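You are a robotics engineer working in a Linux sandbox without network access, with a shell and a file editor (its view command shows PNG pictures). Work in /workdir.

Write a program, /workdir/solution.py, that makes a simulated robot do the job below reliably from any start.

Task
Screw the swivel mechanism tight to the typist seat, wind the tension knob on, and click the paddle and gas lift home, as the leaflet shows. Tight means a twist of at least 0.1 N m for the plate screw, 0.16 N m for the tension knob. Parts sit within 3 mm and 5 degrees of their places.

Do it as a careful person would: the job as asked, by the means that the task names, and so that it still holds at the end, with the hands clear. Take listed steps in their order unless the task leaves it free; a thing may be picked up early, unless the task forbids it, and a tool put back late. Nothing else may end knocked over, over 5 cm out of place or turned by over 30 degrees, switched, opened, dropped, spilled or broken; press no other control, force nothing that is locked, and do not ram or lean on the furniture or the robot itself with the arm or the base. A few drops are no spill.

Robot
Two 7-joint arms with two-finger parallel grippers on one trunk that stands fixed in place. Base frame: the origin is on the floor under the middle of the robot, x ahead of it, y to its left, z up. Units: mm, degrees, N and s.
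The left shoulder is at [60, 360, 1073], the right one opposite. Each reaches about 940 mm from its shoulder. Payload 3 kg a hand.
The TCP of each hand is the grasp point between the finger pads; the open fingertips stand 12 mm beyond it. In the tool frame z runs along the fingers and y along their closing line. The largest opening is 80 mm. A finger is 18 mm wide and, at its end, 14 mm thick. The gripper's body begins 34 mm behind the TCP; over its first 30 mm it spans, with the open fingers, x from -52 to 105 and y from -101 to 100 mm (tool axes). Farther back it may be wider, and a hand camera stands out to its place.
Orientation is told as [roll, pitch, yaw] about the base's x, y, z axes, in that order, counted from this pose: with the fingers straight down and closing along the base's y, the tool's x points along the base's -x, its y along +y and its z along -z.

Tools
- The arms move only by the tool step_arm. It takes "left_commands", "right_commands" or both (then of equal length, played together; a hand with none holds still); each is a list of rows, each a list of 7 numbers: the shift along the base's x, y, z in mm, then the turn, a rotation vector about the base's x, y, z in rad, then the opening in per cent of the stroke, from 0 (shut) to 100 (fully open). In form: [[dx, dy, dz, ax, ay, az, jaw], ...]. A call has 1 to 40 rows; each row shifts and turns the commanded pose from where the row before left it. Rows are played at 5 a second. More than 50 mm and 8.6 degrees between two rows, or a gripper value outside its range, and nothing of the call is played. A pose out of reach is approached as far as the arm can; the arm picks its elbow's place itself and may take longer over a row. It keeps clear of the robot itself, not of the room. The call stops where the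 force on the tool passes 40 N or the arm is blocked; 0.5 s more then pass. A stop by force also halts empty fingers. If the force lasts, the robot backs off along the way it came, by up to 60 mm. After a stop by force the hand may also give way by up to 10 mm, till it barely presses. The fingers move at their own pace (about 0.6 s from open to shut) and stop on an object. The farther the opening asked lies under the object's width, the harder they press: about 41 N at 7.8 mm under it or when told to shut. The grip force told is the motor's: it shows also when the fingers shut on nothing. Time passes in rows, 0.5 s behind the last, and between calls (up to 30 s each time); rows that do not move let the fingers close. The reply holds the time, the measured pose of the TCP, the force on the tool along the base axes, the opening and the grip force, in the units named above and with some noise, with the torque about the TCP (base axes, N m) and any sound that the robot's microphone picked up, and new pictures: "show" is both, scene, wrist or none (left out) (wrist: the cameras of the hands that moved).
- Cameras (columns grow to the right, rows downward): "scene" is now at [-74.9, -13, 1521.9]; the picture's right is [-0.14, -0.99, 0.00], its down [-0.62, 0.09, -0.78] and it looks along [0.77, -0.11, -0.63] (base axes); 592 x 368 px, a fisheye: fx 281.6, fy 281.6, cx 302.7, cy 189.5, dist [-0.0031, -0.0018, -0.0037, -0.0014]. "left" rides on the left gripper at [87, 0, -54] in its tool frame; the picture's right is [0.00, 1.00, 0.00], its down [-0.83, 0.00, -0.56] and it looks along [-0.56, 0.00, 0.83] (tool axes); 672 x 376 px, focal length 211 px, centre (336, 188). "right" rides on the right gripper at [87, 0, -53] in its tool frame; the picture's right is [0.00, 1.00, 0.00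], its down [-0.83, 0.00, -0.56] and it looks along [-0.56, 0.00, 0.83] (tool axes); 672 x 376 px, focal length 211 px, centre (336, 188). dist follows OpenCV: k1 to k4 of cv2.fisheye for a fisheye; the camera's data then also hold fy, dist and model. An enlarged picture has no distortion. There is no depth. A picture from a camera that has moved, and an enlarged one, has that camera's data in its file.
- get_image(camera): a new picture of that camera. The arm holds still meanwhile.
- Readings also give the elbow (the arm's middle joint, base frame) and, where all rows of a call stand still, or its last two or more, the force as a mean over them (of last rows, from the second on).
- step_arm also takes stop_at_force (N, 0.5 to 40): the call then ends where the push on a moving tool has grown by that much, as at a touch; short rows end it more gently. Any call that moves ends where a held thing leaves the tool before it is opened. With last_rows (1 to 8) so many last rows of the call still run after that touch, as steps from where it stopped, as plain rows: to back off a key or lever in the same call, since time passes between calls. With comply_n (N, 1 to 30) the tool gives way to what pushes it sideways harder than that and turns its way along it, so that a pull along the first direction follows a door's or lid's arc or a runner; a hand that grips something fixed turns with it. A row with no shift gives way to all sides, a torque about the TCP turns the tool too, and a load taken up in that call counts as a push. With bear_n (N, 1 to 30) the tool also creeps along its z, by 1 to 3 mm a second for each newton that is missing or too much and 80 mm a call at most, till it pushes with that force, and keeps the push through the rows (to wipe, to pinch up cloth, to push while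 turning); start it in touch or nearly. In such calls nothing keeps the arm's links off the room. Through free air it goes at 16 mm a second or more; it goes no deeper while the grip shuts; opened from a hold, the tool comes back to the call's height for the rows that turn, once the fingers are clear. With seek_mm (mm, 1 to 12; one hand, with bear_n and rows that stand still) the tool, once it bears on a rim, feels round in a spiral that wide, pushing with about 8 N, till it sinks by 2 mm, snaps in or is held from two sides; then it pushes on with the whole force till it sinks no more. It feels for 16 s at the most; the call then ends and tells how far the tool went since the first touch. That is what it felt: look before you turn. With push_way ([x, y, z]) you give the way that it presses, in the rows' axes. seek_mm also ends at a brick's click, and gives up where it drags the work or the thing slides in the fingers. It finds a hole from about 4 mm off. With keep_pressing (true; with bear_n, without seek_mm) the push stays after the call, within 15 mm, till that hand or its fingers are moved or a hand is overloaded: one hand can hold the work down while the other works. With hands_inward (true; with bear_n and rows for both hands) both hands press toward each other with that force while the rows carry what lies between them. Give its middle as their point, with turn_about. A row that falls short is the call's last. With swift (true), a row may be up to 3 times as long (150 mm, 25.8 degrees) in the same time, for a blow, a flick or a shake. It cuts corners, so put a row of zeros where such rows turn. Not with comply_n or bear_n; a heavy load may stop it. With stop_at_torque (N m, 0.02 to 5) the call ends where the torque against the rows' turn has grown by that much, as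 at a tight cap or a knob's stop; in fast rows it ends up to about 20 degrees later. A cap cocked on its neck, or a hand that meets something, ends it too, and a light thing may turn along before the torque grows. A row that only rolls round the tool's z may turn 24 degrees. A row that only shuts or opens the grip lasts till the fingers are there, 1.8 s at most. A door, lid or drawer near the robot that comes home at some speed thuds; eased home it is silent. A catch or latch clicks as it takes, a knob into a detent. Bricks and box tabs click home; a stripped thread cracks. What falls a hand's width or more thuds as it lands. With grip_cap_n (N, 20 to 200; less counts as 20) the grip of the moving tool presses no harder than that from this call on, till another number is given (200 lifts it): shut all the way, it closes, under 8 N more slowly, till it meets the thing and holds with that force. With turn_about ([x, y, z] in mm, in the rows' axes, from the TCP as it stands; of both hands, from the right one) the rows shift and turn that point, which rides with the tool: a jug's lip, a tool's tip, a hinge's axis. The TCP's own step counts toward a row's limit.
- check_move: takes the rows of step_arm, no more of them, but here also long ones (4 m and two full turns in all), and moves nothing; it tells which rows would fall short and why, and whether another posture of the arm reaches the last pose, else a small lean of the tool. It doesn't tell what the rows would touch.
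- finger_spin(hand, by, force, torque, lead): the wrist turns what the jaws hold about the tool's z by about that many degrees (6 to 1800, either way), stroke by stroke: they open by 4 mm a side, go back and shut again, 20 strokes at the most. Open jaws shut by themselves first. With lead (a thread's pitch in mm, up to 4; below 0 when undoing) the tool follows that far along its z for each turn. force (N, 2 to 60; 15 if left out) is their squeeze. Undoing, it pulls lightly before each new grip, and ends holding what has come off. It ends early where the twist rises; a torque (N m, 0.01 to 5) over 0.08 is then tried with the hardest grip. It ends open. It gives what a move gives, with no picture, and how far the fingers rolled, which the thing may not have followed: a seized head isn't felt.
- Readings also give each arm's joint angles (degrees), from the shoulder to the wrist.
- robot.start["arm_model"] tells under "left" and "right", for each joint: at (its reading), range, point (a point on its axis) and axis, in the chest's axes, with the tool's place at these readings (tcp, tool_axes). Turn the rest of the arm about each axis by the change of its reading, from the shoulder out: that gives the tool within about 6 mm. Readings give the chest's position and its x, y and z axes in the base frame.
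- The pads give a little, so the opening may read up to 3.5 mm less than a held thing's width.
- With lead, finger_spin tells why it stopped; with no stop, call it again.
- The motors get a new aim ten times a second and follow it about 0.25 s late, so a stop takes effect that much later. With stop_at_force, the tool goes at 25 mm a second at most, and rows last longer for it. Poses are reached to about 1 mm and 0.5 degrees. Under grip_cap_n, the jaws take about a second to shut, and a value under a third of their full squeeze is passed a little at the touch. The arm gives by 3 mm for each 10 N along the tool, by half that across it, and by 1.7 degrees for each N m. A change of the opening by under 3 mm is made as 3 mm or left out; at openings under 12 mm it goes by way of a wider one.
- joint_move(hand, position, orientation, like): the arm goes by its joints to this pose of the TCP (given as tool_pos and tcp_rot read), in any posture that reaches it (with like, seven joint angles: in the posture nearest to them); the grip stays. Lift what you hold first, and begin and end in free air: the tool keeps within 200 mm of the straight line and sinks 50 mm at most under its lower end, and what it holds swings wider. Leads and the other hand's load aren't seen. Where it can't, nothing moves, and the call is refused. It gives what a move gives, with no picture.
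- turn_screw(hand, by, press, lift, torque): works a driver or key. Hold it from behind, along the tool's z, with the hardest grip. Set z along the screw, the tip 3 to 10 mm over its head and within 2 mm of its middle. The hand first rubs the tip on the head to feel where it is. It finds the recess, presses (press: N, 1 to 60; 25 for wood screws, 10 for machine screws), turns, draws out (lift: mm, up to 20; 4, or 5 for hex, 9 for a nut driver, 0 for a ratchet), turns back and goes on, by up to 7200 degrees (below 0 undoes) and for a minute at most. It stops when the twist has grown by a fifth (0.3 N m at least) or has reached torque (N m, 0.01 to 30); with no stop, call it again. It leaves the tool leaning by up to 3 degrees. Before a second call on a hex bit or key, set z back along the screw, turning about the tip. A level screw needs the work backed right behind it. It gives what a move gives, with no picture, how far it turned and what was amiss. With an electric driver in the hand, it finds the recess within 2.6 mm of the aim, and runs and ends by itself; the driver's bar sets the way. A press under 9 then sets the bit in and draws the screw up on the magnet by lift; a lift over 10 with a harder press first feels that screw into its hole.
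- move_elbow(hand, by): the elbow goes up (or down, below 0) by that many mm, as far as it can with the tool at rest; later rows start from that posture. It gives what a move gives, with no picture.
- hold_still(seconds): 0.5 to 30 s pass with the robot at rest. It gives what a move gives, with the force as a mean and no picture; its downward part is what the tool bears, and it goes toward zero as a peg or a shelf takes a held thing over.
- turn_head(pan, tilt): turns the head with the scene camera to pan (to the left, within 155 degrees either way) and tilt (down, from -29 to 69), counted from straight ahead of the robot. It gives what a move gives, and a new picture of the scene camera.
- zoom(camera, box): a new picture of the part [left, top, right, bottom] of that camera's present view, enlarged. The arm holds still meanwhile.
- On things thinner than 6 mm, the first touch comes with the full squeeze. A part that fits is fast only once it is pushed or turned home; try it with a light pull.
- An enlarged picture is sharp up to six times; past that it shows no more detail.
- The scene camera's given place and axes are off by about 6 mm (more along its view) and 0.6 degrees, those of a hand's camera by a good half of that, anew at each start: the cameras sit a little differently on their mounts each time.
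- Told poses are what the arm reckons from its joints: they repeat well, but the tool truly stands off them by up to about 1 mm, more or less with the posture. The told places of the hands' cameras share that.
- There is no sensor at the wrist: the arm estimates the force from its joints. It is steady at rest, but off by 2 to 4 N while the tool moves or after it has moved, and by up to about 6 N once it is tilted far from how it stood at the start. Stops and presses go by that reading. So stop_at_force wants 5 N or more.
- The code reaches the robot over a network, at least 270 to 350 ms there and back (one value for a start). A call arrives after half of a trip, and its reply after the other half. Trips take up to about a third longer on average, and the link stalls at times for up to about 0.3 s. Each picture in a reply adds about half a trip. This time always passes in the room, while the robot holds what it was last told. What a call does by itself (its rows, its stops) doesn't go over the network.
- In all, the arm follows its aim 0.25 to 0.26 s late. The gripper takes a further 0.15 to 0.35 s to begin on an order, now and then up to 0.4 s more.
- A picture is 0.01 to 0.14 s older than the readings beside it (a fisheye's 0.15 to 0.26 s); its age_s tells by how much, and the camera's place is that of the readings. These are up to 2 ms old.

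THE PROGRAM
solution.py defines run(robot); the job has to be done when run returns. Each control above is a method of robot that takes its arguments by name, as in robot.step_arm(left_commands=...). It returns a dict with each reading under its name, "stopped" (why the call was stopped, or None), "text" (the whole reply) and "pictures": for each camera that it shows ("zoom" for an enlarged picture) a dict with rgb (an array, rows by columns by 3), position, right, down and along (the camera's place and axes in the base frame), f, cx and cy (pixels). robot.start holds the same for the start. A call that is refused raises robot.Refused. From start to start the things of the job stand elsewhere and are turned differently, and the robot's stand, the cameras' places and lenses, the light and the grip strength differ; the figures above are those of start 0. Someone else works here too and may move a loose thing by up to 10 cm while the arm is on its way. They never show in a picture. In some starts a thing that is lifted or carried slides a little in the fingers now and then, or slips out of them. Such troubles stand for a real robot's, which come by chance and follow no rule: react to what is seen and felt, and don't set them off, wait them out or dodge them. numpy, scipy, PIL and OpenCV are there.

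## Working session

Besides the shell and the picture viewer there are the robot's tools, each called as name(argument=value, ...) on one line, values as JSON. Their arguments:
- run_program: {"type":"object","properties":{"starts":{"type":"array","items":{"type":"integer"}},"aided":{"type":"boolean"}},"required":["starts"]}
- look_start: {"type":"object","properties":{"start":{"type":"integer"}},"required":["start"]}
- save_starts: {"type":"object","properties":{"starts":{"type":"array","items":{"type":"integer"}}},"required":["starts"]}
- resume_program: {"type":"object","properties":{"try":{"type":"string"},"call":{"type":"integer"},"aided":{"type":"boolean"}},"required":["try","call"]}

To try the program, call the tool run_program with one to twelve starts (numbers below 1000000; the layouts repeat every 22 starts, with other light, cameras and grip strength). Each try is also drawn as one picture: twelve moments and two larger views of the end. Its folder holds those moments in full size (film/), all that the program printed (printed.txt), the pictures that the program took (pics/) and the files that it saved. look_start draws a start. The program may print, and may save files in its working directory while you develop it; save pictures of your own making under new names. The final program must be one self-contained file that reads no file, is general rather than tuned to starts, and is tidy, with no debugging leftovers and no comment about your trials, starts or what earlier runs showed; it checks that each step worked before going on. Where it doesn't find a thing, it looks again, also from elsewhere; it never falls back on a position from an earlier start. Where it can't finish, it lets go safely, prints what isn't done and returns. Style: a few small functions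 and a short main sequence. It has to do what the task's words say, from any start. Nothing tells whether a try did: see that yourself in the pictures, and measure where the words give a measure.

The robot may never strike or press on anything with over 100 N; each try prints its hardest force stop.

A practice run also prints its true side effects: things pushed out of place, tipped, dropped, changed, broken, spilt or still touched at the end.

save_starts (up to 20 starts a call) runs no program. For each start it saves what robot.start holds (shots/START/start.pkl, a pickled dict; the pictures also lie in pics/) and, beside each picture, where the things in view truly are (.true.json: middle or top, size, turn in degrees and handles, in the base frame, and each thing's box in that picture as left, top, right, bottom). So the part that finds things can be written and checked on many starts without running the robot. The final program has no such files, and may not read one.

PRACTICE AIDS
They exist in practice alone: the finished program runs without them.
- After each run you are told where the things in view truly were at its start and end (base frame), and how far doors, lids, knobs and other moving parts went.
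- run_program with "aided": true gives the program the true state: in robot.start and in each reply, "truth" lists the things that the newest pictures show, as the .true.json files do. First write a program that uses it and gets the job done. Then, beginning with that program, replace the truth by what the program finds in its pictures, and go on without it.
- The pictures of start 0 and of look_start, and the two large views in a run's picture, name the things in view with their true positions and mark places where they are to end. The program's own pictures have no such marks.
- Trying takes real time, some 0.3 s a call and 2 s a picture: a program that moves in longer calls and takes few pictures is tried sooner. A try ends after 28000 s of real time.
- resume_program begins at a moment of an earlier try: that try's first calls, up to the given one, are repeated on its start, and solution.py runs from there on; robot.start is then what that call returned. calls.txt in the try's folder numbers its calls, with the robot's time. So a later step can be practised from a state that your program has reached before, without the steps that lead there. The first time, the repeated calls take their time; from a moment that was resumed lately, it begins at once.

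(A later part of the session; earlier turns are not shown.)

View /workdir/runs/002_start0/film.png

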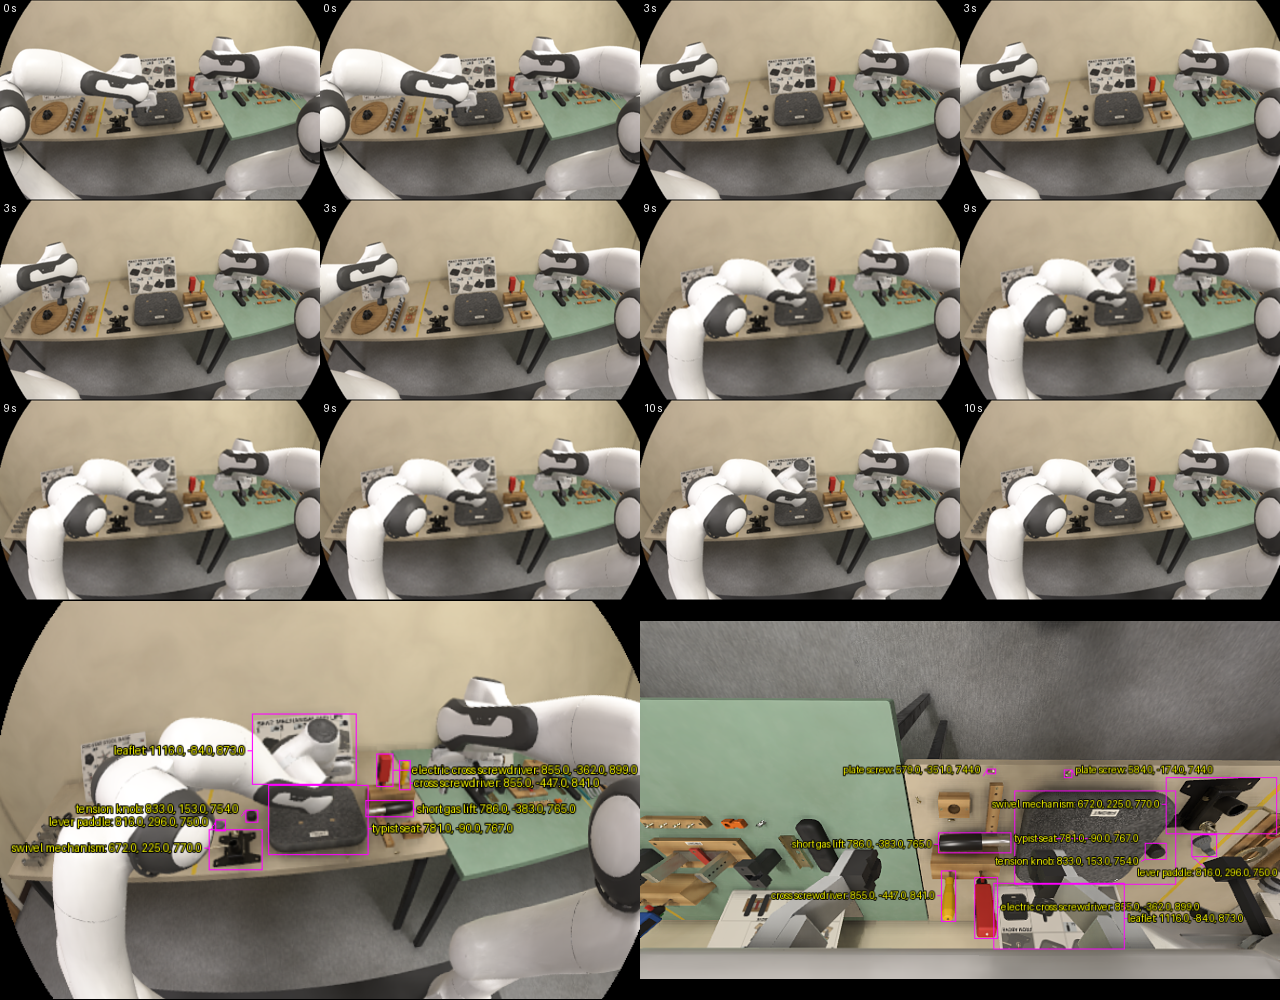

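View /workdir/runs/002_start0/pics/003_zoom.png

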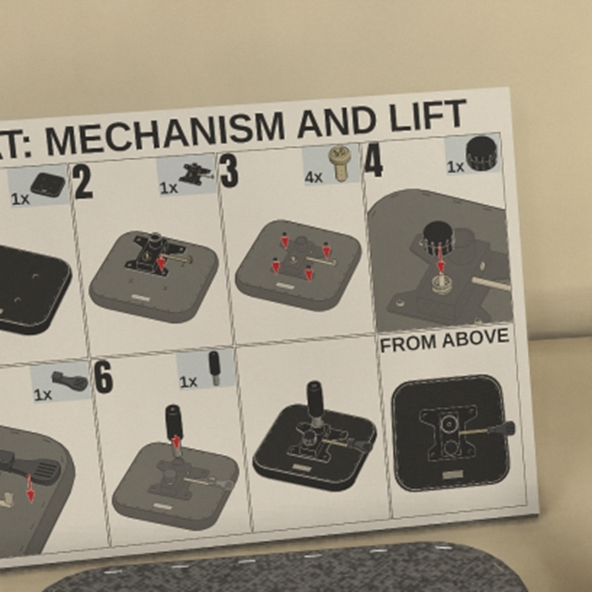

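View /workdir/runs/002_start0/pics/005_zoom.png

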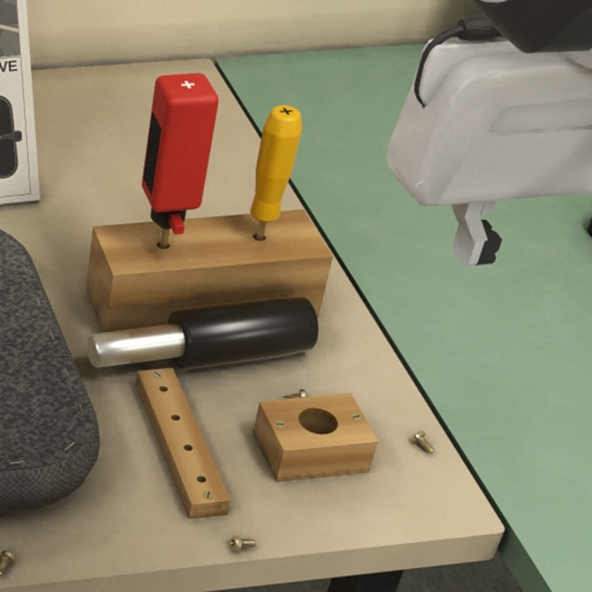

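View /workdir/runs/002_start0/pics/007_left.png

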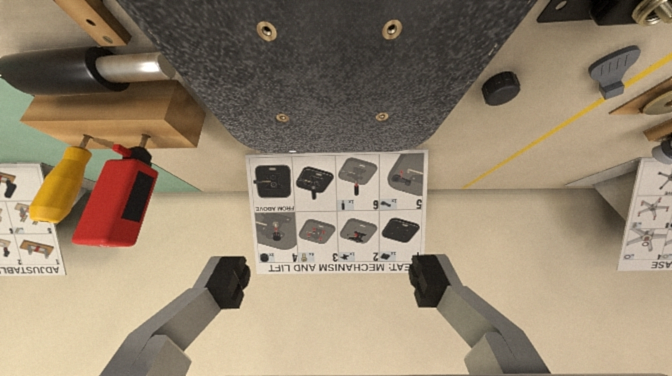

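```bash
cd /workdir; python3 - <<'E'
import json
for i in range(12):
    t={}
    for c in ('scene','left','right'):
        for th in json.load(open(f'shots/{i}/pics/000_{c}.true.json'))['things']:
            key=(th['name'],tuple(th.get('centre',[])))
            if key not in t: t[key]=th
    print('start',i)
    for k in sorted(t):
        th=t[k]
        if 'size' not in th:
            if i==1: print(th)
            continue
        if th['name']=='cross screwdriver': continue
        print('   ',th['name'][:14],[int(v) for v in th['centre']],th['yaw'],th['tilt'])
E
cat > solution.py <<'E'
import numpy as np
from scipy.spatial.transform import Rotation as Rot
from PIL import Image
def proj(p,X):
    d=np.array(X,float)-p['position']
    z=d@p['along']
    return p['cx']+p['f']*(d@p['right'])/z, p['cy']+p['f']*(d@p['down'])/z
def save(r,name,rot=True):
    a=r['pictures']['zoom']['rgb']
    Image.fromarray(a[::-1,::-1] if rot else a).save(name+'.png')
def run(robot):
    r=robot.step_arm(left_commands=[[0,30,10,0,0,0,100]]*10, right_commands=[[0,-10,0,0,0,0,100]]*10)
    r=robot.joint_move(hand='left', position=[850,-90,950], orientation=[0,-35,0])
    p=robot.get_image(camera='left')['pictures']['left']
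    u,v=proj(p,[1116,-84,873])
    print(u,v)
    k=0
    for dv in (45,-45):
        for du in (65,-65):
            r=robot.zoom(camera='left', box=[u+du-75,v+dv-42,u+du+75,v+dv+42]); save(r,f'leaf{k}'); k+=1
    for name,X,w in (('mech',[672,225,770],140),('knob',[833,153,754],40),('pad',[816,296,750],60),('seat',[781,-90,795],200)):
        for j,(pitch,yaw) in enumerate(((34,0),(-10,0),(0,60))):
            R=Rot.from_euler('xyz',[0,pitch,yaw],degrees=True).as_matrix()@np.diag([-1,1,-1])
            along=R@np.array([-.56,0,.83])
            cam=np.array(X)-along*260
            tcp=cam-R@np.array([87,0,-54])
            try:
                robot.joint_move(hand='left', position=tcp.tolist(), orientation=[0,pitch,yaw])
            except robot.Refused as e:
                print(name,j,e); continue
            p=robot.get_image(camera='left')['pictures']['left']
            u,v=proj(p,X); h=w*211/260*1.0
            r=robot.zoom(camera='left', box=[u-h*1.3,v-h*.73,u+h*1.3,v+h*.73]); save(r,f'{name}{j}')
E
```

```text
start 0
    electric cross [855, -362, 899] -90.0 0
    lever paddle [816, 296, 750] -133.0 0
    plate screw [579, -351, 744] -137.0 78
    plate screw [584, -174, 744] -163.0 78
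    plate screw [659, -526, 744] -157.0 77
    plate screw [725, -443, 744] 134.0 78
    short gas lift [786, -383, 765] 2.0 91
    swivel mechani [672, 225, 770] 93.0 0
    tension knob [833, 153, 754] 145.0 0
    typist seat [781, -90, 767] -90.0 0
start 1
    electric cross [805, -263, 899] -90.0 0
    lever paddle [820, 344, 750] -84.0 0
    plate screw [540, -260, 744] -154.0 78
    short gas lift [540, -334, 765] 39.0 91
    swivel mechani [671, 340, 770] 111.0 0
    tension knob [911, 380, 754] 124.0 0
    typist seat [709, -17, 767] 2.0 0
{'name': 'way bar (green end pushed in: it drives in; red: o', 'centre': [800.0, -263.0, 848.0], 'moves': 'slides', 'axis': [-1.0, 0.0, -0.01], 'now': 5.0, 'shut_open': [-5.0, 5.0]}
start 2
    electric cross [805, -263, 899] -90.0 0
    lever paddle [898, 259, 750] -80.0 0
    plate screw [532, -314, 744] -173.0 78
    plate screw [556, -402, 744] -104.0 78
    plate screw [725, -293, 744] -81.0 78
    short gas lift [647, -422, 765] -125.0 91
    swivel mechani [691, 297, 770] -117.0 0
    tension knob [897, 355, 754] -65.0 0
    typist seat [707, -32, 767] -90.0 0
start 3
    electric cross [805, -362, 899] -90.0 0
    lever paddle [895, 248, 750] -10.0 0
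    plate screw [539, -375, 744] -49.0 78
    plate screw [567, -521, 744] -149.0 78
    plate screw [714, -480, 744] -130.0 78
    short gas lift [718, -408, 837] -176.0 0
    swivel mechani [678, 225, 770] -172.0 0
    tension knob [847, 159, 754] -132.0 0
    typist seat [768, -82, 767] -94.0 0
start 4
    electric cross [805, -213, 899] -90.0 0
    lever paddle [904, 393, 750] -159.0 0
    plate screw [553, -229, 744] 162.0 78
    plate screw [718, -317, 744] -177.0 78
    plate screw [726, -282, 744] -96.0 78
    plate screw [739, -189, 744] 79.0 77
    short gas lift [605, -359, 765] 121.0 91
    swivel mechani [677, 403, 770] 45.0 0
    tension knob [845, 315, 754] -85.0 0
    typist seat [718, 70, 767] -89.0 0
start 5
    electric cross [805, -263, 899] -90.0 0
    lever paddle [885, 331, 750] -180.0 0
    plate screw [533, -99, 744] -14.0 78
    plate screw [550, -60, 744] 91.0 78
    plate screw [648, -421, 744] -150.0 78
    plate screw [726, -280, 744] 167.0 77
    short gas lift [547, -404, 765] 89.0 91
    swivel mechani [675, 309, 770] 88.0 0
    tension knob [801, 301, 754] -42.0 0
    typist seat [731, 9, 767] -90.0 0
start 6
    electric cross [805, -162, 899] -90.0 0
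    lever paddle [901, 464, 750] 154.0 0
    plate screw [536, -191, 744] -97.0 78
    plate screw [554, -314, 744] -130.0 78
    plate screw [554, 26, 744] -68.0 78
    plate screw [565, -100, 744] -55.0 78
    short gas lift [672, -251, 765] -84.0 91
    swivel mechani [618, 398, 770] -84.0 0
    tension knob [875, 315, 754] -144.0 0
    typist seat [764, 83, 767] -92.0 0
start 7
    electric cross [805, -362, 899] -90.0 0
    lever paddle [852, 166, 750] -169.0 0
    plate screw [543, -346, 744] 92.0 78
    plate screw [549, -155, 744] -71.0 78
    plate screw [679, -479, 744] -116.0 78
    short gas lift [542, -484, 765] 79.0 91
    swivel mechani [622, 274, 770] 84.0 0
    tension knob [588, 113, 754] 175.0 0
    typist seat [738, -136, 767] -92.0 0
start 8
    electric cross [805, -213, 899] -90.0 0
    lever paddle [897, 431, 750] -10.0 0
    plate screw [533, -78, 744] -153.0 78
    plate screw [555, -230, 744] -107.0 78
    plate screw [726, -284, 744] 38.0 77
    plate screw [743, -212, 744] 159.0 78
    short gas lift [583, -361, 765] -140.0 91
    swivel mechani [629, 405, 770] 145.0 0
    tension knob [878, 347, 754] 40.0 0
    typist seat [740, 69, 767] -84.0 0
start 9
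    electric cross [805, -162, 899] -90.0 0
    lever paddle [904, 460, 750] 81.0 0
    plate screw [547, -245, 744] 158.0 78
    plate screw [557, -166, 744] 176.0 78
    plate screw [565, -295, 744] 76.0 78
    plate screw [648, -80, 744] 93.0 78
    short gas lift [687, -305, 765] -116.0 91
    swivel mechani [672, 451, 770] -2.0 0
    tension knob [900, 351, 754] -94.0 0
    typist seat [752, 130, 767] 87.0 0
start 10
    electric cross [805, -163, 899] -90.0 0
    lever paddle [921, 464, 750] -139.0 0
    plate screw [520, -197, 744] -174.0 78
    plate screw [539, -155, 744] -58.0 78
    plate screw [569, -81, 744] -149.0 78
    plate screw [680, -199, 744] 59.0 77
    short gas lift [566, -311, 765] -49.0 91
    swivel mechani [717, 454, 770] -96.0 0
    tension knob [945, 364, 754] -154.0 0
    typist seat [712, 141, 767] -92.0 0
start 11
    electric cross [805, -262, 899] -90.0 0
    lever paddle [902, 380, 750] 149.0 0
    plate screw [524, -161, 744] -140.0 78
    plate screw [571, -403, 744] -58.0 78
    plate screw [683, -295, 744] -168.0 78
    short gas lift [689, -383, 765] -114.0 91
    swivel mechani [645, 359, 770] -104.0 0
    tension knob [853, 244, 754] 52.0 0
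    typist seat [758, -1, 767] 179.0 0
```

run_program(starts=[0])

```text
start 0: the program crashed; ended at 3 s after 2 calls; force stops 0; side effects: none; picture: runs/003_start0/film.png
truly, at the start (base frame, mm): typist seat middle [781.0, -90.0, 767.0], turned -90.0 degrees; swivel mechanism middle [672.0, 225.0, 770.0], turned 93.0 degrees; plate screw middle [659.0, -526.0, 744.0], turned -157.0 degrees; plate screw middle [725.0, -443.0, 744.0], turned 134.0 degrees; plate screw middle [579.0, -351.0, 744.0], turned -137.0 degrees; plate screw middle [584.0, -174.0, 744.0], turned -163.0 degrees; tension knob middle [833.0, 153.0, 754.0], turned 145.0 degrees; lever paddle middle [816.0, 296.0, 750.0], turned -133.0 degrees; short gas lift middle [786.0, -383.0, 765.0], turned 2.0 degrees; electric cross screwdriver middle [855.0, -362.0, 899.0], turned -90.0 degrees
truly, at the end (base frame, mm): typist seat middle [781.0, -90.0, 767.0], turned -90.0 degrees; swivel mechanism middle [672.0, 225.0, 770.0], turned 93.0 degrees; plate screw middle [659.0, -526.0, 744.0], turned -157.0 degrees; plate screw middle [725.0, -443.0, 744.0], turned 134.0 degrees; plate screw middle [579.0, -351.0, 744.0], turned -137.0 degrees; plate screw middle [584.0, -174.0, 744.0], turned -163.0 degrees; tension knob middle [833.0, 153.0, 754.0], turned 145.0 degrees; lever paddle middle [816.0, 296.0, 750.0], turned -133.0 degrees; short gas lift middle [786.0, -383.0, 765.0], turned 2.0 degrees; spindle bush middle [641.0, 455.0, 757.0], turned -90.0 degrees; stool castor middle [647.0, 537.0, 782.0], turned -90.0 degrees; electric cross screwdriver middle [855.0, -362.0, 899.0], turned -90.0 degrees
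Traceback (most recent call last):
  File "solution.py", line 13, in run
    r=robot.joint_move(hand='left', position=[850,-90,950], orientation=[0,-35,0])
Refused: it found no way there; nothing moved
```

```bash
cd /workdir; python3 - <<'E'
import pickle, numpy as np
for i in range(12):
    s=pickle.load(open(f'shots/{i}/start.pkl','rb'))
    print(i,s['chest position'],s['arm_model']['left']['point'][0],s['arm_model']['right']['point'][0],s['left_tool_pos'],s['right_tool_pos'],s['left_tcp_rot'],s['right_tcp_rot'],s['head pan, tilt'],s['pictures']['scene']['position'],s['pictures']['left']['f'],s['pictures']['right']['f'])
E
cat runs/003_start0/printed.txt | head
```

```text
0 [0.1, 0.1, 1072.9] [60.0, 360.0, 0.0] [60.0, -360.0, 0.0] [483.9, 41.2, 1024.7] [462.4, -323.8, 1099.9] [0.0, 0.0, -0.1] [0.0, -0.1, 0.2] [-8.3, 39.1] [ -74.9  -13.  1521.9] 211.0 211.0
1 [-0.0, 0.1, 1072.9] [60.0, 360.0, 0.0] [60.0, -360.0, 0.0] [405.2, 65.0, 1109.5] [478.0, -245.4, 1061.1] [0.0, 0.0, -0.1] [0.0, 0.0, 0.0] [-11.1, 49.2] [ -84.   -15.7 1506.8] 211.0 211.0
2 [0.1, 0.2, 1073.1] [60.0, 360.0, 0.0] [60.0, -360.0, 0.0] [533.7, 106.1, 1106.1] [424.1, -309.6, 1079.0] [0.0, 0.0, -0.1] [0.0, 0.0, -0.1] [8.2, 61.9] [ -97.5    9.7 1490.3] 211.0 211.0
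3 [0.1, 0.0, 1073.1] [60.0, 360.0, 0.0] [60.0, -360.0, 0.0] [526.4, 6.7, 1105.7] [449.2, -386.7, 1080.4] [0.0, -0.1, 0.0] [0.0, 0.0, -0.1] [-11.3, 49.3] [ -84.1  -15.9 1506.6] 211.0 211.0
4 [0.1, 0.0, 1073.1] [60.0, 360.0, 0.0] [60.0, -360.0, 0.0] [536.1, 159.8, 1033.7] [421.0, -297.3, 1091.3] [0.0, 0.0, 0.0] [0.0, 0.0, -0.1] [19.1, 43.0] [ -81.6   28.5 1515.9] 211.0 211.0
5 [-0.1, -0.1, 1072.9] [60.0, 360.0, 0.0] [60.0, -360.0, 0.0] [585.8, 105.4, 1012.8] [528.9, -262.7, 1024.8] [0.0, 0.3, 0.2] [0.0, -0.1, 0.0] [10.5, 55.1] [ -90.    13.8 1498.6] 211.0 211.0
6 [-0.0, -0.0, 1073.1] [60.0, 360.0, 0.0] [60.0, -360.0, 0.0] [541.9, 215.5, 1087.3] [618.1, -262.0, 1056.2] [0.0, 0.0, 0.0] [0.0, 0.0, 0.0] [-10.2, 52.2] [ -86.8  -13.9 1502.5] 211.0 211.0
7 [0.2, -0.0, 1072.8] [60.0, 360.0, 0.0] [60.0, -360.0, 0.0] [406.0, 60.6, 1093.2] [486.0, -392.4, 1018.5] [0.0, 0.2, 0.0] [0.0, 0.0, 0.1] [-22.5, 59.1] [ -98.7  -27.  1493.5] 211.0 211.0
8 [-0.1, 0.1, 1073.0] [60.0, 360.0, 0.0] [60.0, -360.0, 0.0] [560.3, 273.7, 1103.8] [564.3, -268.6, 1083.2] [0.0, -0.1, 0.0] [0.0, 0.0, 0.0] [0.1, 48.7] [-8.1900e+01  1.0000e-01  1.5075e+03] 211.0 211.0
9 [-0.1, -0.1, 1072.9] [60.0, 360.0, 0.0] [60.0, -360.0, 0.0] [600.0, 252.9, 1003.2] [467.0, -258.2, 1026.8] [0.0, 0.0, 0.0] [0.1, 0.0, -0.1] [6.1, 42.4] [ -76.8    9.3 1516.8] 211.0 211.0
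10 [0.1, -0.2, 1072.9] [60.0, 360.0, 0.0] [60.0, -360.0, 0.0] [578.9, 245.0, 1035.3] [509.3, -232.9, 1059.3] [-0.1, 0.0, 0.1] [0.0, 0.0, -0.1] [-9.8, 34.8] [ -72.4  -15.8 1528.8] 211.0 211.0
11 [0.1, 0.0, 1073.1] [60.0, 360.0, 0.0] [60.0, -360.0, 0.0] [511.8, 138.8, 1067.5] [475.8, -331.2, 1058.1] [0.0, 0.0, -0.1] [0.0, 0.0, 0.0] [-12.0, 43.7] [ -79.3  -18.  1514.7] 211.0 211.0
Traceback (most recent call last):
  File "solution.py", line 13, in run
    r=robot.joint_move(hand='left', position=[850,-90,950], orientation=[0,-35,0])
```

```bash
cd /workdir; mkdir -p dev; cat > dev/explib.py <<'E'
import numpy as np
from scipy.spatial.transform import Rotation as Rot
from PIL import Image
DOWN=np.diag([-1.,1,-1])
def rpy2R(a): return Rot.from_euler('xyz',a,degrees=True).as_matrix()@DOWN
def R2rpy(R): return Rot.from_matrix(R@DOWN).as_euler('xyz',degrees=True)
def proj(p,X):
    d=np.array(X,float)-p['position']
    z=d@p['along']
    return p['cx']+p['f']*(d@p['right'])/z, p['cy']+p['f']*(d@p['down'])/z
def reach(side,pos,R):
    S=np.array([60,360 if side=='left' else -360,1073.])
    d=np.array(pos)-207*R[:,2]-S
    a=d@R[:,2]; b=np.linalg.norm(d-a*R[:,2])-88
    return np.hypot(a,b)
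class Bot:
    def __init__(s,robot):
        s.r=robot; s.st=dict(robot.start); s.jaw={'left':s.st['left_gripper_width']/.8,'right':s.st['right_gripper_width']/.8}
        s.jaw={k:min(100,v) for k,v in s.jaw.items()}
    def call(s,name,**k):
        r=getattr(s.r,name)(**k); s.st.update(r); return r
    def pose(s,h): return np.array(s.st[h+'_tool_pos']), rpy2R(s.st[h+'_tcp_rot'])
    def go(s,h,pos=None,R=None,jaw=None,step=40,**k):
        p0,R0=s.pose(h)
        pos=p0 if pos is None else np.array(pos,float); R=R0 if R is None else R
        if jaw is not None: s.jaw[h]=jaw
        d=pos-p0; w=Rot.from_matrix(R@R0.T).as_rotvec()
        n=int(max(1,np.ceil(np.linalg.norm(d)/step),np.ceil(np.linalg.norm(w)/.14)))
        rows=[[*(d/n),*(w/n),s.jaw[h]]]*n
        rows=[[float(v) for v in r] for r in rows]
        while rows:
            r=s.call('step_arm',**{h+'_commands':rows[:40]},**k); rows=rows[40:]
            if r['stopped']: print('STOP',r['stopped']); break
        return r
    def show(s,h,tag=''):
        print(tag,s.st['clock'],s.st[h+'_tool_pos'],s.st[h+'_tcp_rot'],'F',s.st[h+'_contact_force'],'T',s.st[h+'_torque'],'w',s.st[h+'_gripper_width'],s.st[h+'_gripper_force'],'q',s.st[h+'_joint angles'])
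    def lookpose(s,X,dist,rpy):
        R=rpy2R(rpy); along=R@np.array([-.56,0,.83])
        return np.array(X)-along*dist-R@np.array([87,0,-54]),R
    def zoom(s,h,X,w,name,rot=True):
        p,R=s.pose(h)
        cam=dict(position=p+R@[87,0,-54],right=R@[0,1,0],down=R@[-.83,0,-.56],along=R@[-.56,0,.83],f=211,cx=336,cy=188)
        u,v=proj(cam,X); hh=w*211/((np.array(X)-cam['position'])@cam['along'])/2
        hv=hh; hh=hh*672/376
        u=np.clip(u,hh,672-hh); v=np.clip(v,hv,376-hv)
        r=s.r.zoom(camera=h,box=[float(x) for x in (u-hh,v-hv,u+hh,v+hv)])
        a=r['pictures']['zoom']['rgb']
        Image.fromarray(a[::-1,::-1] if rot else a).save(name+'.png')
        return r['pictures']['zoom']
E
cat > dev/e1.py <<'E'
def run(robot):
    b=Bot(robot)
    b.go('right',[462,-424,1100])
    b.go('left',[700,0,1000],rpy2R([0,-35,0])); b.show('left')
    b.go('left',[830,20,950],rpy2R([0,-35,-20])); b.show('left')
    k=0
    for dz in (55,-60):
        for dy in (100,-100):
            b.zoom('left',[1116+dz*.3,-84+dy,873+dz],130,f'leaf{k}'); k+=1
    b.go('left',[600,200,1000],rpy2R([0,0,0]))
    for name,X,w in (('mech',[672,225,770],200),('knob',[833,153,754],70),('pad',[816,296,750],100)):
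        for j,(pitch,yaw) in enumerate(((30,0),(-20,0),(0,-60))):
            pos,R=b.lookpose(X,220,[0,pitch,yaw])
            print(name,j,pos,reach('left',pos,R))
            if reach('left',pos,R)>712: continue
            b.go('left',pos,R); b.show('left')
            b.zoom('left',X,w,f'{name}{j}')
E
cat dev/explib.py dev/e1.py > solution.py
```

```text
(no output)
```

run_program(starts=[0], aided=true)

```text
start 0: the program ran to its end; ended at 35 s after 22 calls; force stops 0; side effects: none; picture: runs/004_start0/film.png
truly, at the start (base frame, mm): typist seat middle [781.0, -90.0, 767.0], turned -90.0 degrees; swivel mechanism middle [672.0, 225.0, 770.0], turned 93.0 degrees; plate screw middle [659.0, -526.0, 744.0], turned -157.0 degrees; plate screw middle [725.0, -443.0, 744.0], turned 134.0 degrees; plate screw middle [579.0, -351.0, 744.0], turned -137.0 degrees; plate screw middle [584.0, -174.0, 744.0], turned -163.0 degrees; tension knob middle [833.0, 153.0, 754.0], turned 145.0 degrees; lever paddle middle [816.0, 296.0, 750.0], turned -133.0 degrees; short gas lift middle [786.0, -383.0, 765.0], turned 2.0 degrees; electric cross screwdriver middle [855.0, -362.0, 899.0], turned -90.0 degrees
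truly, at the end (base frame, mm): typist seat middle [781.0, -90.0, 767.0], turned -90.0 degrees; swivel mechanism middle [672.0, 225.0, 770.0], turned 93.0 degrees; plate screw middle [659.0, -526.0, 744.0], turned -157.0 degrees; plate screw middle [725.0, -443.0, 744.0], turned 134.0 degrees; plate screw middle [579.0, -351.0, 744.0], turned -137.0 degrees; plate screw middle [584.0, -174.0, 744.0], turned -163.0 degrees; tension knob middle [833.0, 153.0, 754.0], turned 145.0 degrees; lever paddle middle [816.0, 296.0, 750.0], turned -133.0 degrees; short gas lift middle [786.0, -383.0, 765.0], turned 2.0 degrees; fibre washer middle [751.0, 440.0, 757.0], turned -90.0 degrees; lock plate middle [846.0, 440.0, 758.0], turned -90.0 degrees; stool castor middle [791.0, 537.0, 782.0], turned -90.0 degrees; spindle bush middle [641.0, 455.0, 757.0], turned -90.0 degrees; stool castor middle [863.0, 537.0, 782.0], turned -90.0 degrees; stool castor middle [719.0, 537.0, 782.0], turned -90.0 degrees; stool castor middle [935.0, 537.0, 782.0], turned -90.0 degrees
truly, parts that move: way bar (green end pushed in: it drives in; red: o slides from -5 (shut) to 5 (open) mm: 5 at the start, 5 to 5 on the way, 5 at the end; electric cross screwdriver shaft turns from 0 (shut) to 360 (open) degrees: -0 at the start, -0 to -0 on the way, -0 at the end
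 3.5 [699.4, -0.3, 999.5] [0.1, -34.6, -0.1] F [-0.8, 2.4, -0.4] T [-0.25, 0.0, 0.18] w 80.0 0.1 q [32.7, 25.8, -2.9, 102.9, -38.2, 25.6, 61.3]
 5.9 [830.5, 19.3, 950.7] [-0.1, -35.4, -19.5] F [0.6, 5.4, -1.2] T [-0.48, 0.06, -0.06] w 80.0 0.1 q [13.5, 49.1, 13.2, 76.2, -26.7, 21.6, 21.5]
mech 0 [704.94988038 225.         899.47086693] 685.6721581149291
 12.9 [705.1, 225.2, 900.5] [0.0, 30.3, -0.1] F [-2.1, -0.2, 0.1] T [-0.12, -0.09, 0.02] w 80.0 0.0 q [1.2, 53.3, 15.2, 61.2, -5.4, 96.3, 14.3]
mech 1 [593.9993367  225.         878.46334184] 400.3979244512382
 15.9 [593.5, 224.8, 878.4] [-0.4, -20.3, 0.4] F [-0.6, 1.5, -0.3] T [-0.02, 0.02, 0.1] w 80.0 0.0 q [9.2, 15.1, 1.7, 138.4, -31.4, 7.5, 41.6]
mech 2 [653.9        256.35011962 898.6       ] 515.9078797943654
 19.9 [654.4, 257.2, 897.9] [0.1, 0.3, -60.0] F [-1.6, 0.3, 1.7] T [-0.21, -0.23, 0.13] w 80.0 0.1 q [-18.7, 25.6, 29.9, 114.9, -18.4, 44.1, -37.9]
knob 0 [865.94988038 153.         883.47086693] 856.5030213338031
knob 1 [754.9993367  153.         862.46334184] 576.1177131511017
 24.0 [754.6, 153.8, 862.6] [0.2, -20.0, -0.4] F [-1.0, 1.2, 0.9] T [-0.21, 0.02, 0.06] w 80.0 0.1 q [10.6, 39.0, 6.2, 100.0, -23.2, 23.4, 34.3]
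knob 2 [814.9        184.35011962 882.6       ] 687.266237690813
 27.9 [815.3, 183.2, 883.0] [-0.1, -0.1, -59.9] F [-1.1, 1.8, -0.8] T [-0.37, -0.04, 0.15] w 80.0 0.1 q [-0.7, 57.9, 23.9, 60.3, -21.9, 65.8, -38.0]
pad 0 [848.94988038 296.         879.47086693] 819.003165593697
pad 1 [737.9993367  296.         858.46334184] 530.1691648977197
 31.1 [737.6, 295.8, 858.5] [0.1, -20.0, 0.1] F [0.0, -0.2, 0.5] T [-0.11, -0.03, 0.23] w 80.0 0.1 q [-3.8, 33.6, 8.3, 111.6, -20.3, 16.0, 21.1]
pad 2 [797.9        327.35011962 878.6       ] 650.743971745448
 34.2 [797.3, 327.1, 878.1] [0.0, 0.2, -60.4] F [0.3, 1.0, -0.8] T [-0.27, -0.03, 0.12] w 80.0 0.1 q [-15.7, 49.7, 25.5, 76.7, -22.8, 58.8, -46.6]
```

```bash
cd /workdir; ls runs/004_start0; cat > dev/grid.py <<'E'
import sys
from PIL import Image, ImageDraw
out,cols=sys.argv[1],int(sys.argv[2]); fs=sys.argv[3:]
ims=[Image.open(f).convert('RGB') for f in fs]
w=max(i.width for i in ims); h=max(i.height for i in ims)
rows=-(-len(ims)//cols)
g=Image.new('RGB',(w*cols,h*rows))
for k,(i,f) in enumerate(zip(ims,fs)):
    g.paste(i,(k%cols*w,k//cols*h)); ImageDraw.Draw(g).text((k%cols*w+3,k//cols*h+2),'/'.join(f.split('/')[-2:]),fill=(255,0,255))
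g.save(out)
E
cd runs/004_start0; python3 ../../dev/grid.py ../../my/a.png 2 leaf*.png;  python3 ../../dev/grid.py ../../my/b.png 2 mech*.png knob*.png pad*.png
```

```text
calls.txt
film
film.png
knob1.png
knob2.png
leaf0.png
leaf1.png
leaf2.png
leaf3.png
mech0.png
mech1.png
mech2.png
pad1.png
pad2.png
pics
printed.txt
solution.py
```

View /workdir/my/a.png

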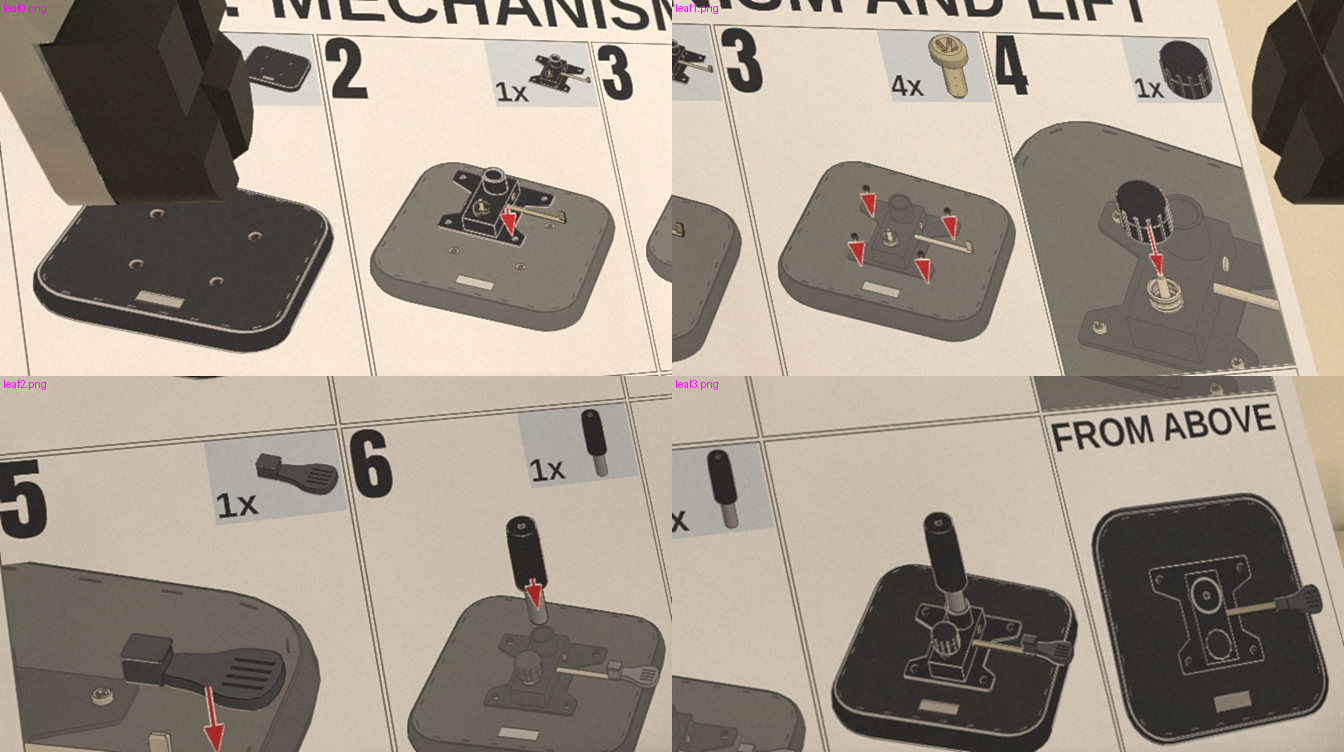

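View /workdir/my/b.png

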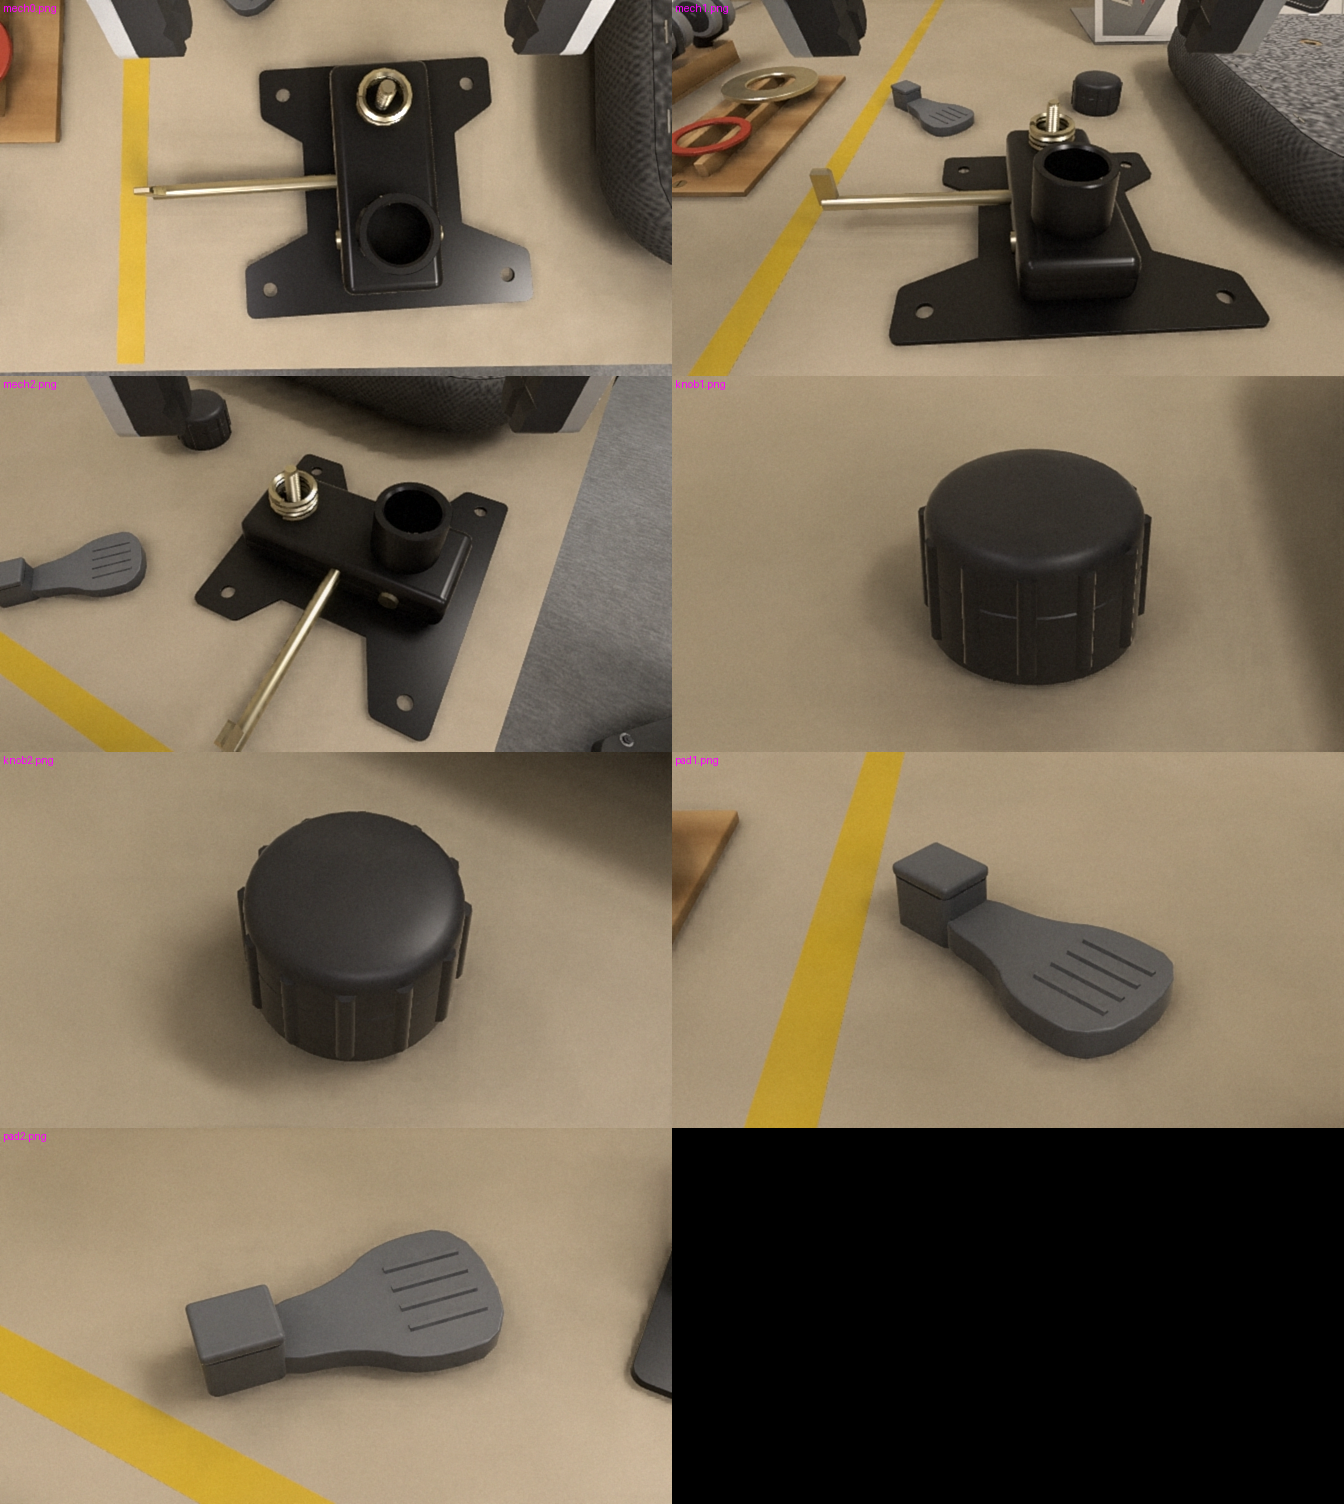

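```bash
cd /workdir; cat > dev/e2.py <<'E'
def run(robot):
    b=Bot(robot)
    b.go('left',[480,400,1100])
    h='right'
    def look(name,X,w,dist,rpy):
        pos,R=b.lookpose(X,dist,rpy)
        print(name,pos,reach(h,pos,R))
        if reach(h,pos,R)>712: return
        b.go(h,pos,R); b.show(h)
        b.zoom(h,X,w,name)
    look('drv0',[855,-362,870],230,300,[0,-35,0])
    look('strip',[670,-350,750],200,230,[0,30,0])
    look('screw0',[579,-351,744],40,140,[0,25,0])
    look('screw1',[579,-351,744],40,140,[0,0,45])
    look('gas',[786,-383,765],150,230,[0,0,0])
    b.go(h,[600,-250,1050],rpy2R([0,0,0]))
    look('seat',[760,-90,795],330,260,[0,10,20])
    b.go(h,[450,-100,1050],rpy2R([0,0,90]),jaw=20)
    b.go('left',[480,250,1050],rpy2R([0,0,-90]))
    b.go('left',[480,250,960],rpy2R([-50,0,-90]))
    p=robot.get_image(camera='left')
    b.go('left',[480,250,1050],rpy2R([0,0,-90]))
    b.go(h,[450,-100,1050],rpy2R([0,0,0]))
    b.go('left',[450,200,1000],rpy2R([0,-50,-90])); b.show('left')
    b.zoom('left',[450,-100,1110],300,'hand')
E
cat dev/explib.py dev/e2.py > solution.py
```

```text
(no output)
```

run_program(starts=[0], aided=true)

```text
start 0: the program ran to its end; ended at 41 s after 22 calls; force stops 0; side effects: none; picture: runs/005_start0/film.png
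truly, at the start (base frame, mm): typist seat middle [781.0, -90.0, 767.0], turned -90.0 degrees; swivel mechanism middle [672.0, 225.0, 770.0], turned 93.0 degrees; plate screw middle [659.0, -526.0, 744.0], turned -157.0 degrees; plate screw middle [725.0, -443.0, 744.0], turned 134.0 degrees; plate screw middle [579.0, -351.0, 744.0], turned -137.0 degrees; plate screw middle [584.0, -174.0, 744.0], turned -163.0 degrees; tension knob middle [833.0, 153.0, 754.0], turned 145.0 degrees; lever paddle middle [816.0, 296.0, 750.0], turned -133.0 degrees; short gas lift middle [786.0, -383.0, 765.0], turned 2.0 degrees; electric cross screwdriver middle [855.0, -362.0, 899.0], turned -90.0 degrees
truly, at the end (base frame, mm): typist seat middle [781.0, -90.0, 767.0], turned -90.0 degrees; swivel mechanism middle [672.0, 225.0, 770.0], turned 93.0 degrees; plate screw middle [659.0, -526.0, 744.0], turned -157.0 degrees; plate screw middle [579.0, -351.0, 744.0], turned -137.0 degrees; plate screw middle [584.0, -174.0, 744.0], turned -163.0 degrees; tension knob middle [833.0, 153.0, 754.0], turned 145.0 degrees; lever paddle middle [816.0, 296.0, 750.0], turned -133.0 degrees; short gas lift middle [786.0, -383.0, 765.0], turned 2.0 degrees; spindle bush middle [641.0, 455.0, 757.0], turned -90.0 degrees; stool castor middle [647.0, 537.0, 782.0], turned -90.0 degrees
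truly, parts that move: way bar (green end pushed in: it drives in; red: o slides from -5 (shut) to 5 (open) mm: 5 at the start, 5 to 5 on the way, 5 at the end; electric cross screwdriver shaft turns from 0 (shut) to 360 (open) degrees: -0 at the start, -0 to -0 on the way, -0 at the end
drv0 [ 676.80127932 -362.          983.27495729] 427.00026002084445
 5.0 [676.3, -360.8, 983.7] [-0.2, -34.7, -0.1] F [0.4, 0.7, 0.5] T [0.03, -0.12, -0.22] w 80.0 0.1 q [-1.0, 10.2, 0.4, 134.5, -3.3, 0.6, 2.9]
strip [ 702.25013812 -350.          889.45887778] 670.7818327272066
 8.5 [702.9, -350.9, 888.7] [0.3, 29.6, 0.2] F [-1.5, 1.9, 0.2] T [0.09, 0.02, -0.02] w 80.0 0.1 q [-0.9, 48.4, 2.4, 69.8, -1.0, 91.4, 1.3]
screw0 [ 613.08110285 -351.          796.7378273 ] 563.2262706626872
 10.8 [612.3, -350.6, 797.2] [0.0, 25.2, 0.1] F [-1.7, 1.4, 0.2] T [-0.12, -0.1, 0.04] w 80.0 0.1 q [-1.2, 37.7, 2.3, 104.1, -1.2, 63.4, 1.6]
screw1 [ 585.08111832 -344.91888168  806.2       ] 441.3675051126935
 13.8 [586.1, -344.6, 807.2] [0.0, -0.4, 45.0] F [1.1, 1.6, 0.2] T [-0.01, 0.06, -0.07] w 80.0 0.0 q [-9.8, 24.2, 10.3, 131.5, -9.5, 24.6, -36.7]
gas [ 744.2 -383.   901.9] 597.6656512008444
 16.5 [744.1, -382.4, 901.6] [0.0, 0.3, -0.3] F [-0.4, 2.5, -0.4] T [-0.15, 0.05, -0.08] w 80.0 0.1 q [-3.5, 34.6, 1.9, 94.5, -1.3, 51.3, -0.8]
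seat [ 732.17245093 -100.12839955  964.51767765] 679.010105846726
 22.3 [732.4, -100.7, 965.7] [-0.1, 9.7, 20.2] F [0.4, 3.5, -1.0] T [-0.36, 0.18, -0.16] w 80.0 0.0 q [14.2, 44.8, 10.8, 66.1, -7.4, 79.5, 4.3]
 40.4 [449.9, 200.0, 1000.3] [0.9, -49.7, -90.6] F [0.6, 3.4, 0.8] T [-0.32, -0.03, 0.27] w 80.0 0.1 q [57.1, -23.5, -48.9, 154.0, 49.0, 43.5, -118.0]
```

```bash
cd /workdir/runs/005_start0; python3 ../../dev/grid.py ../../my/a.png 2 drv0.png strip.png screw0.png screw1.png gas.png seat.png hand.png
```

```text
(no output)
```

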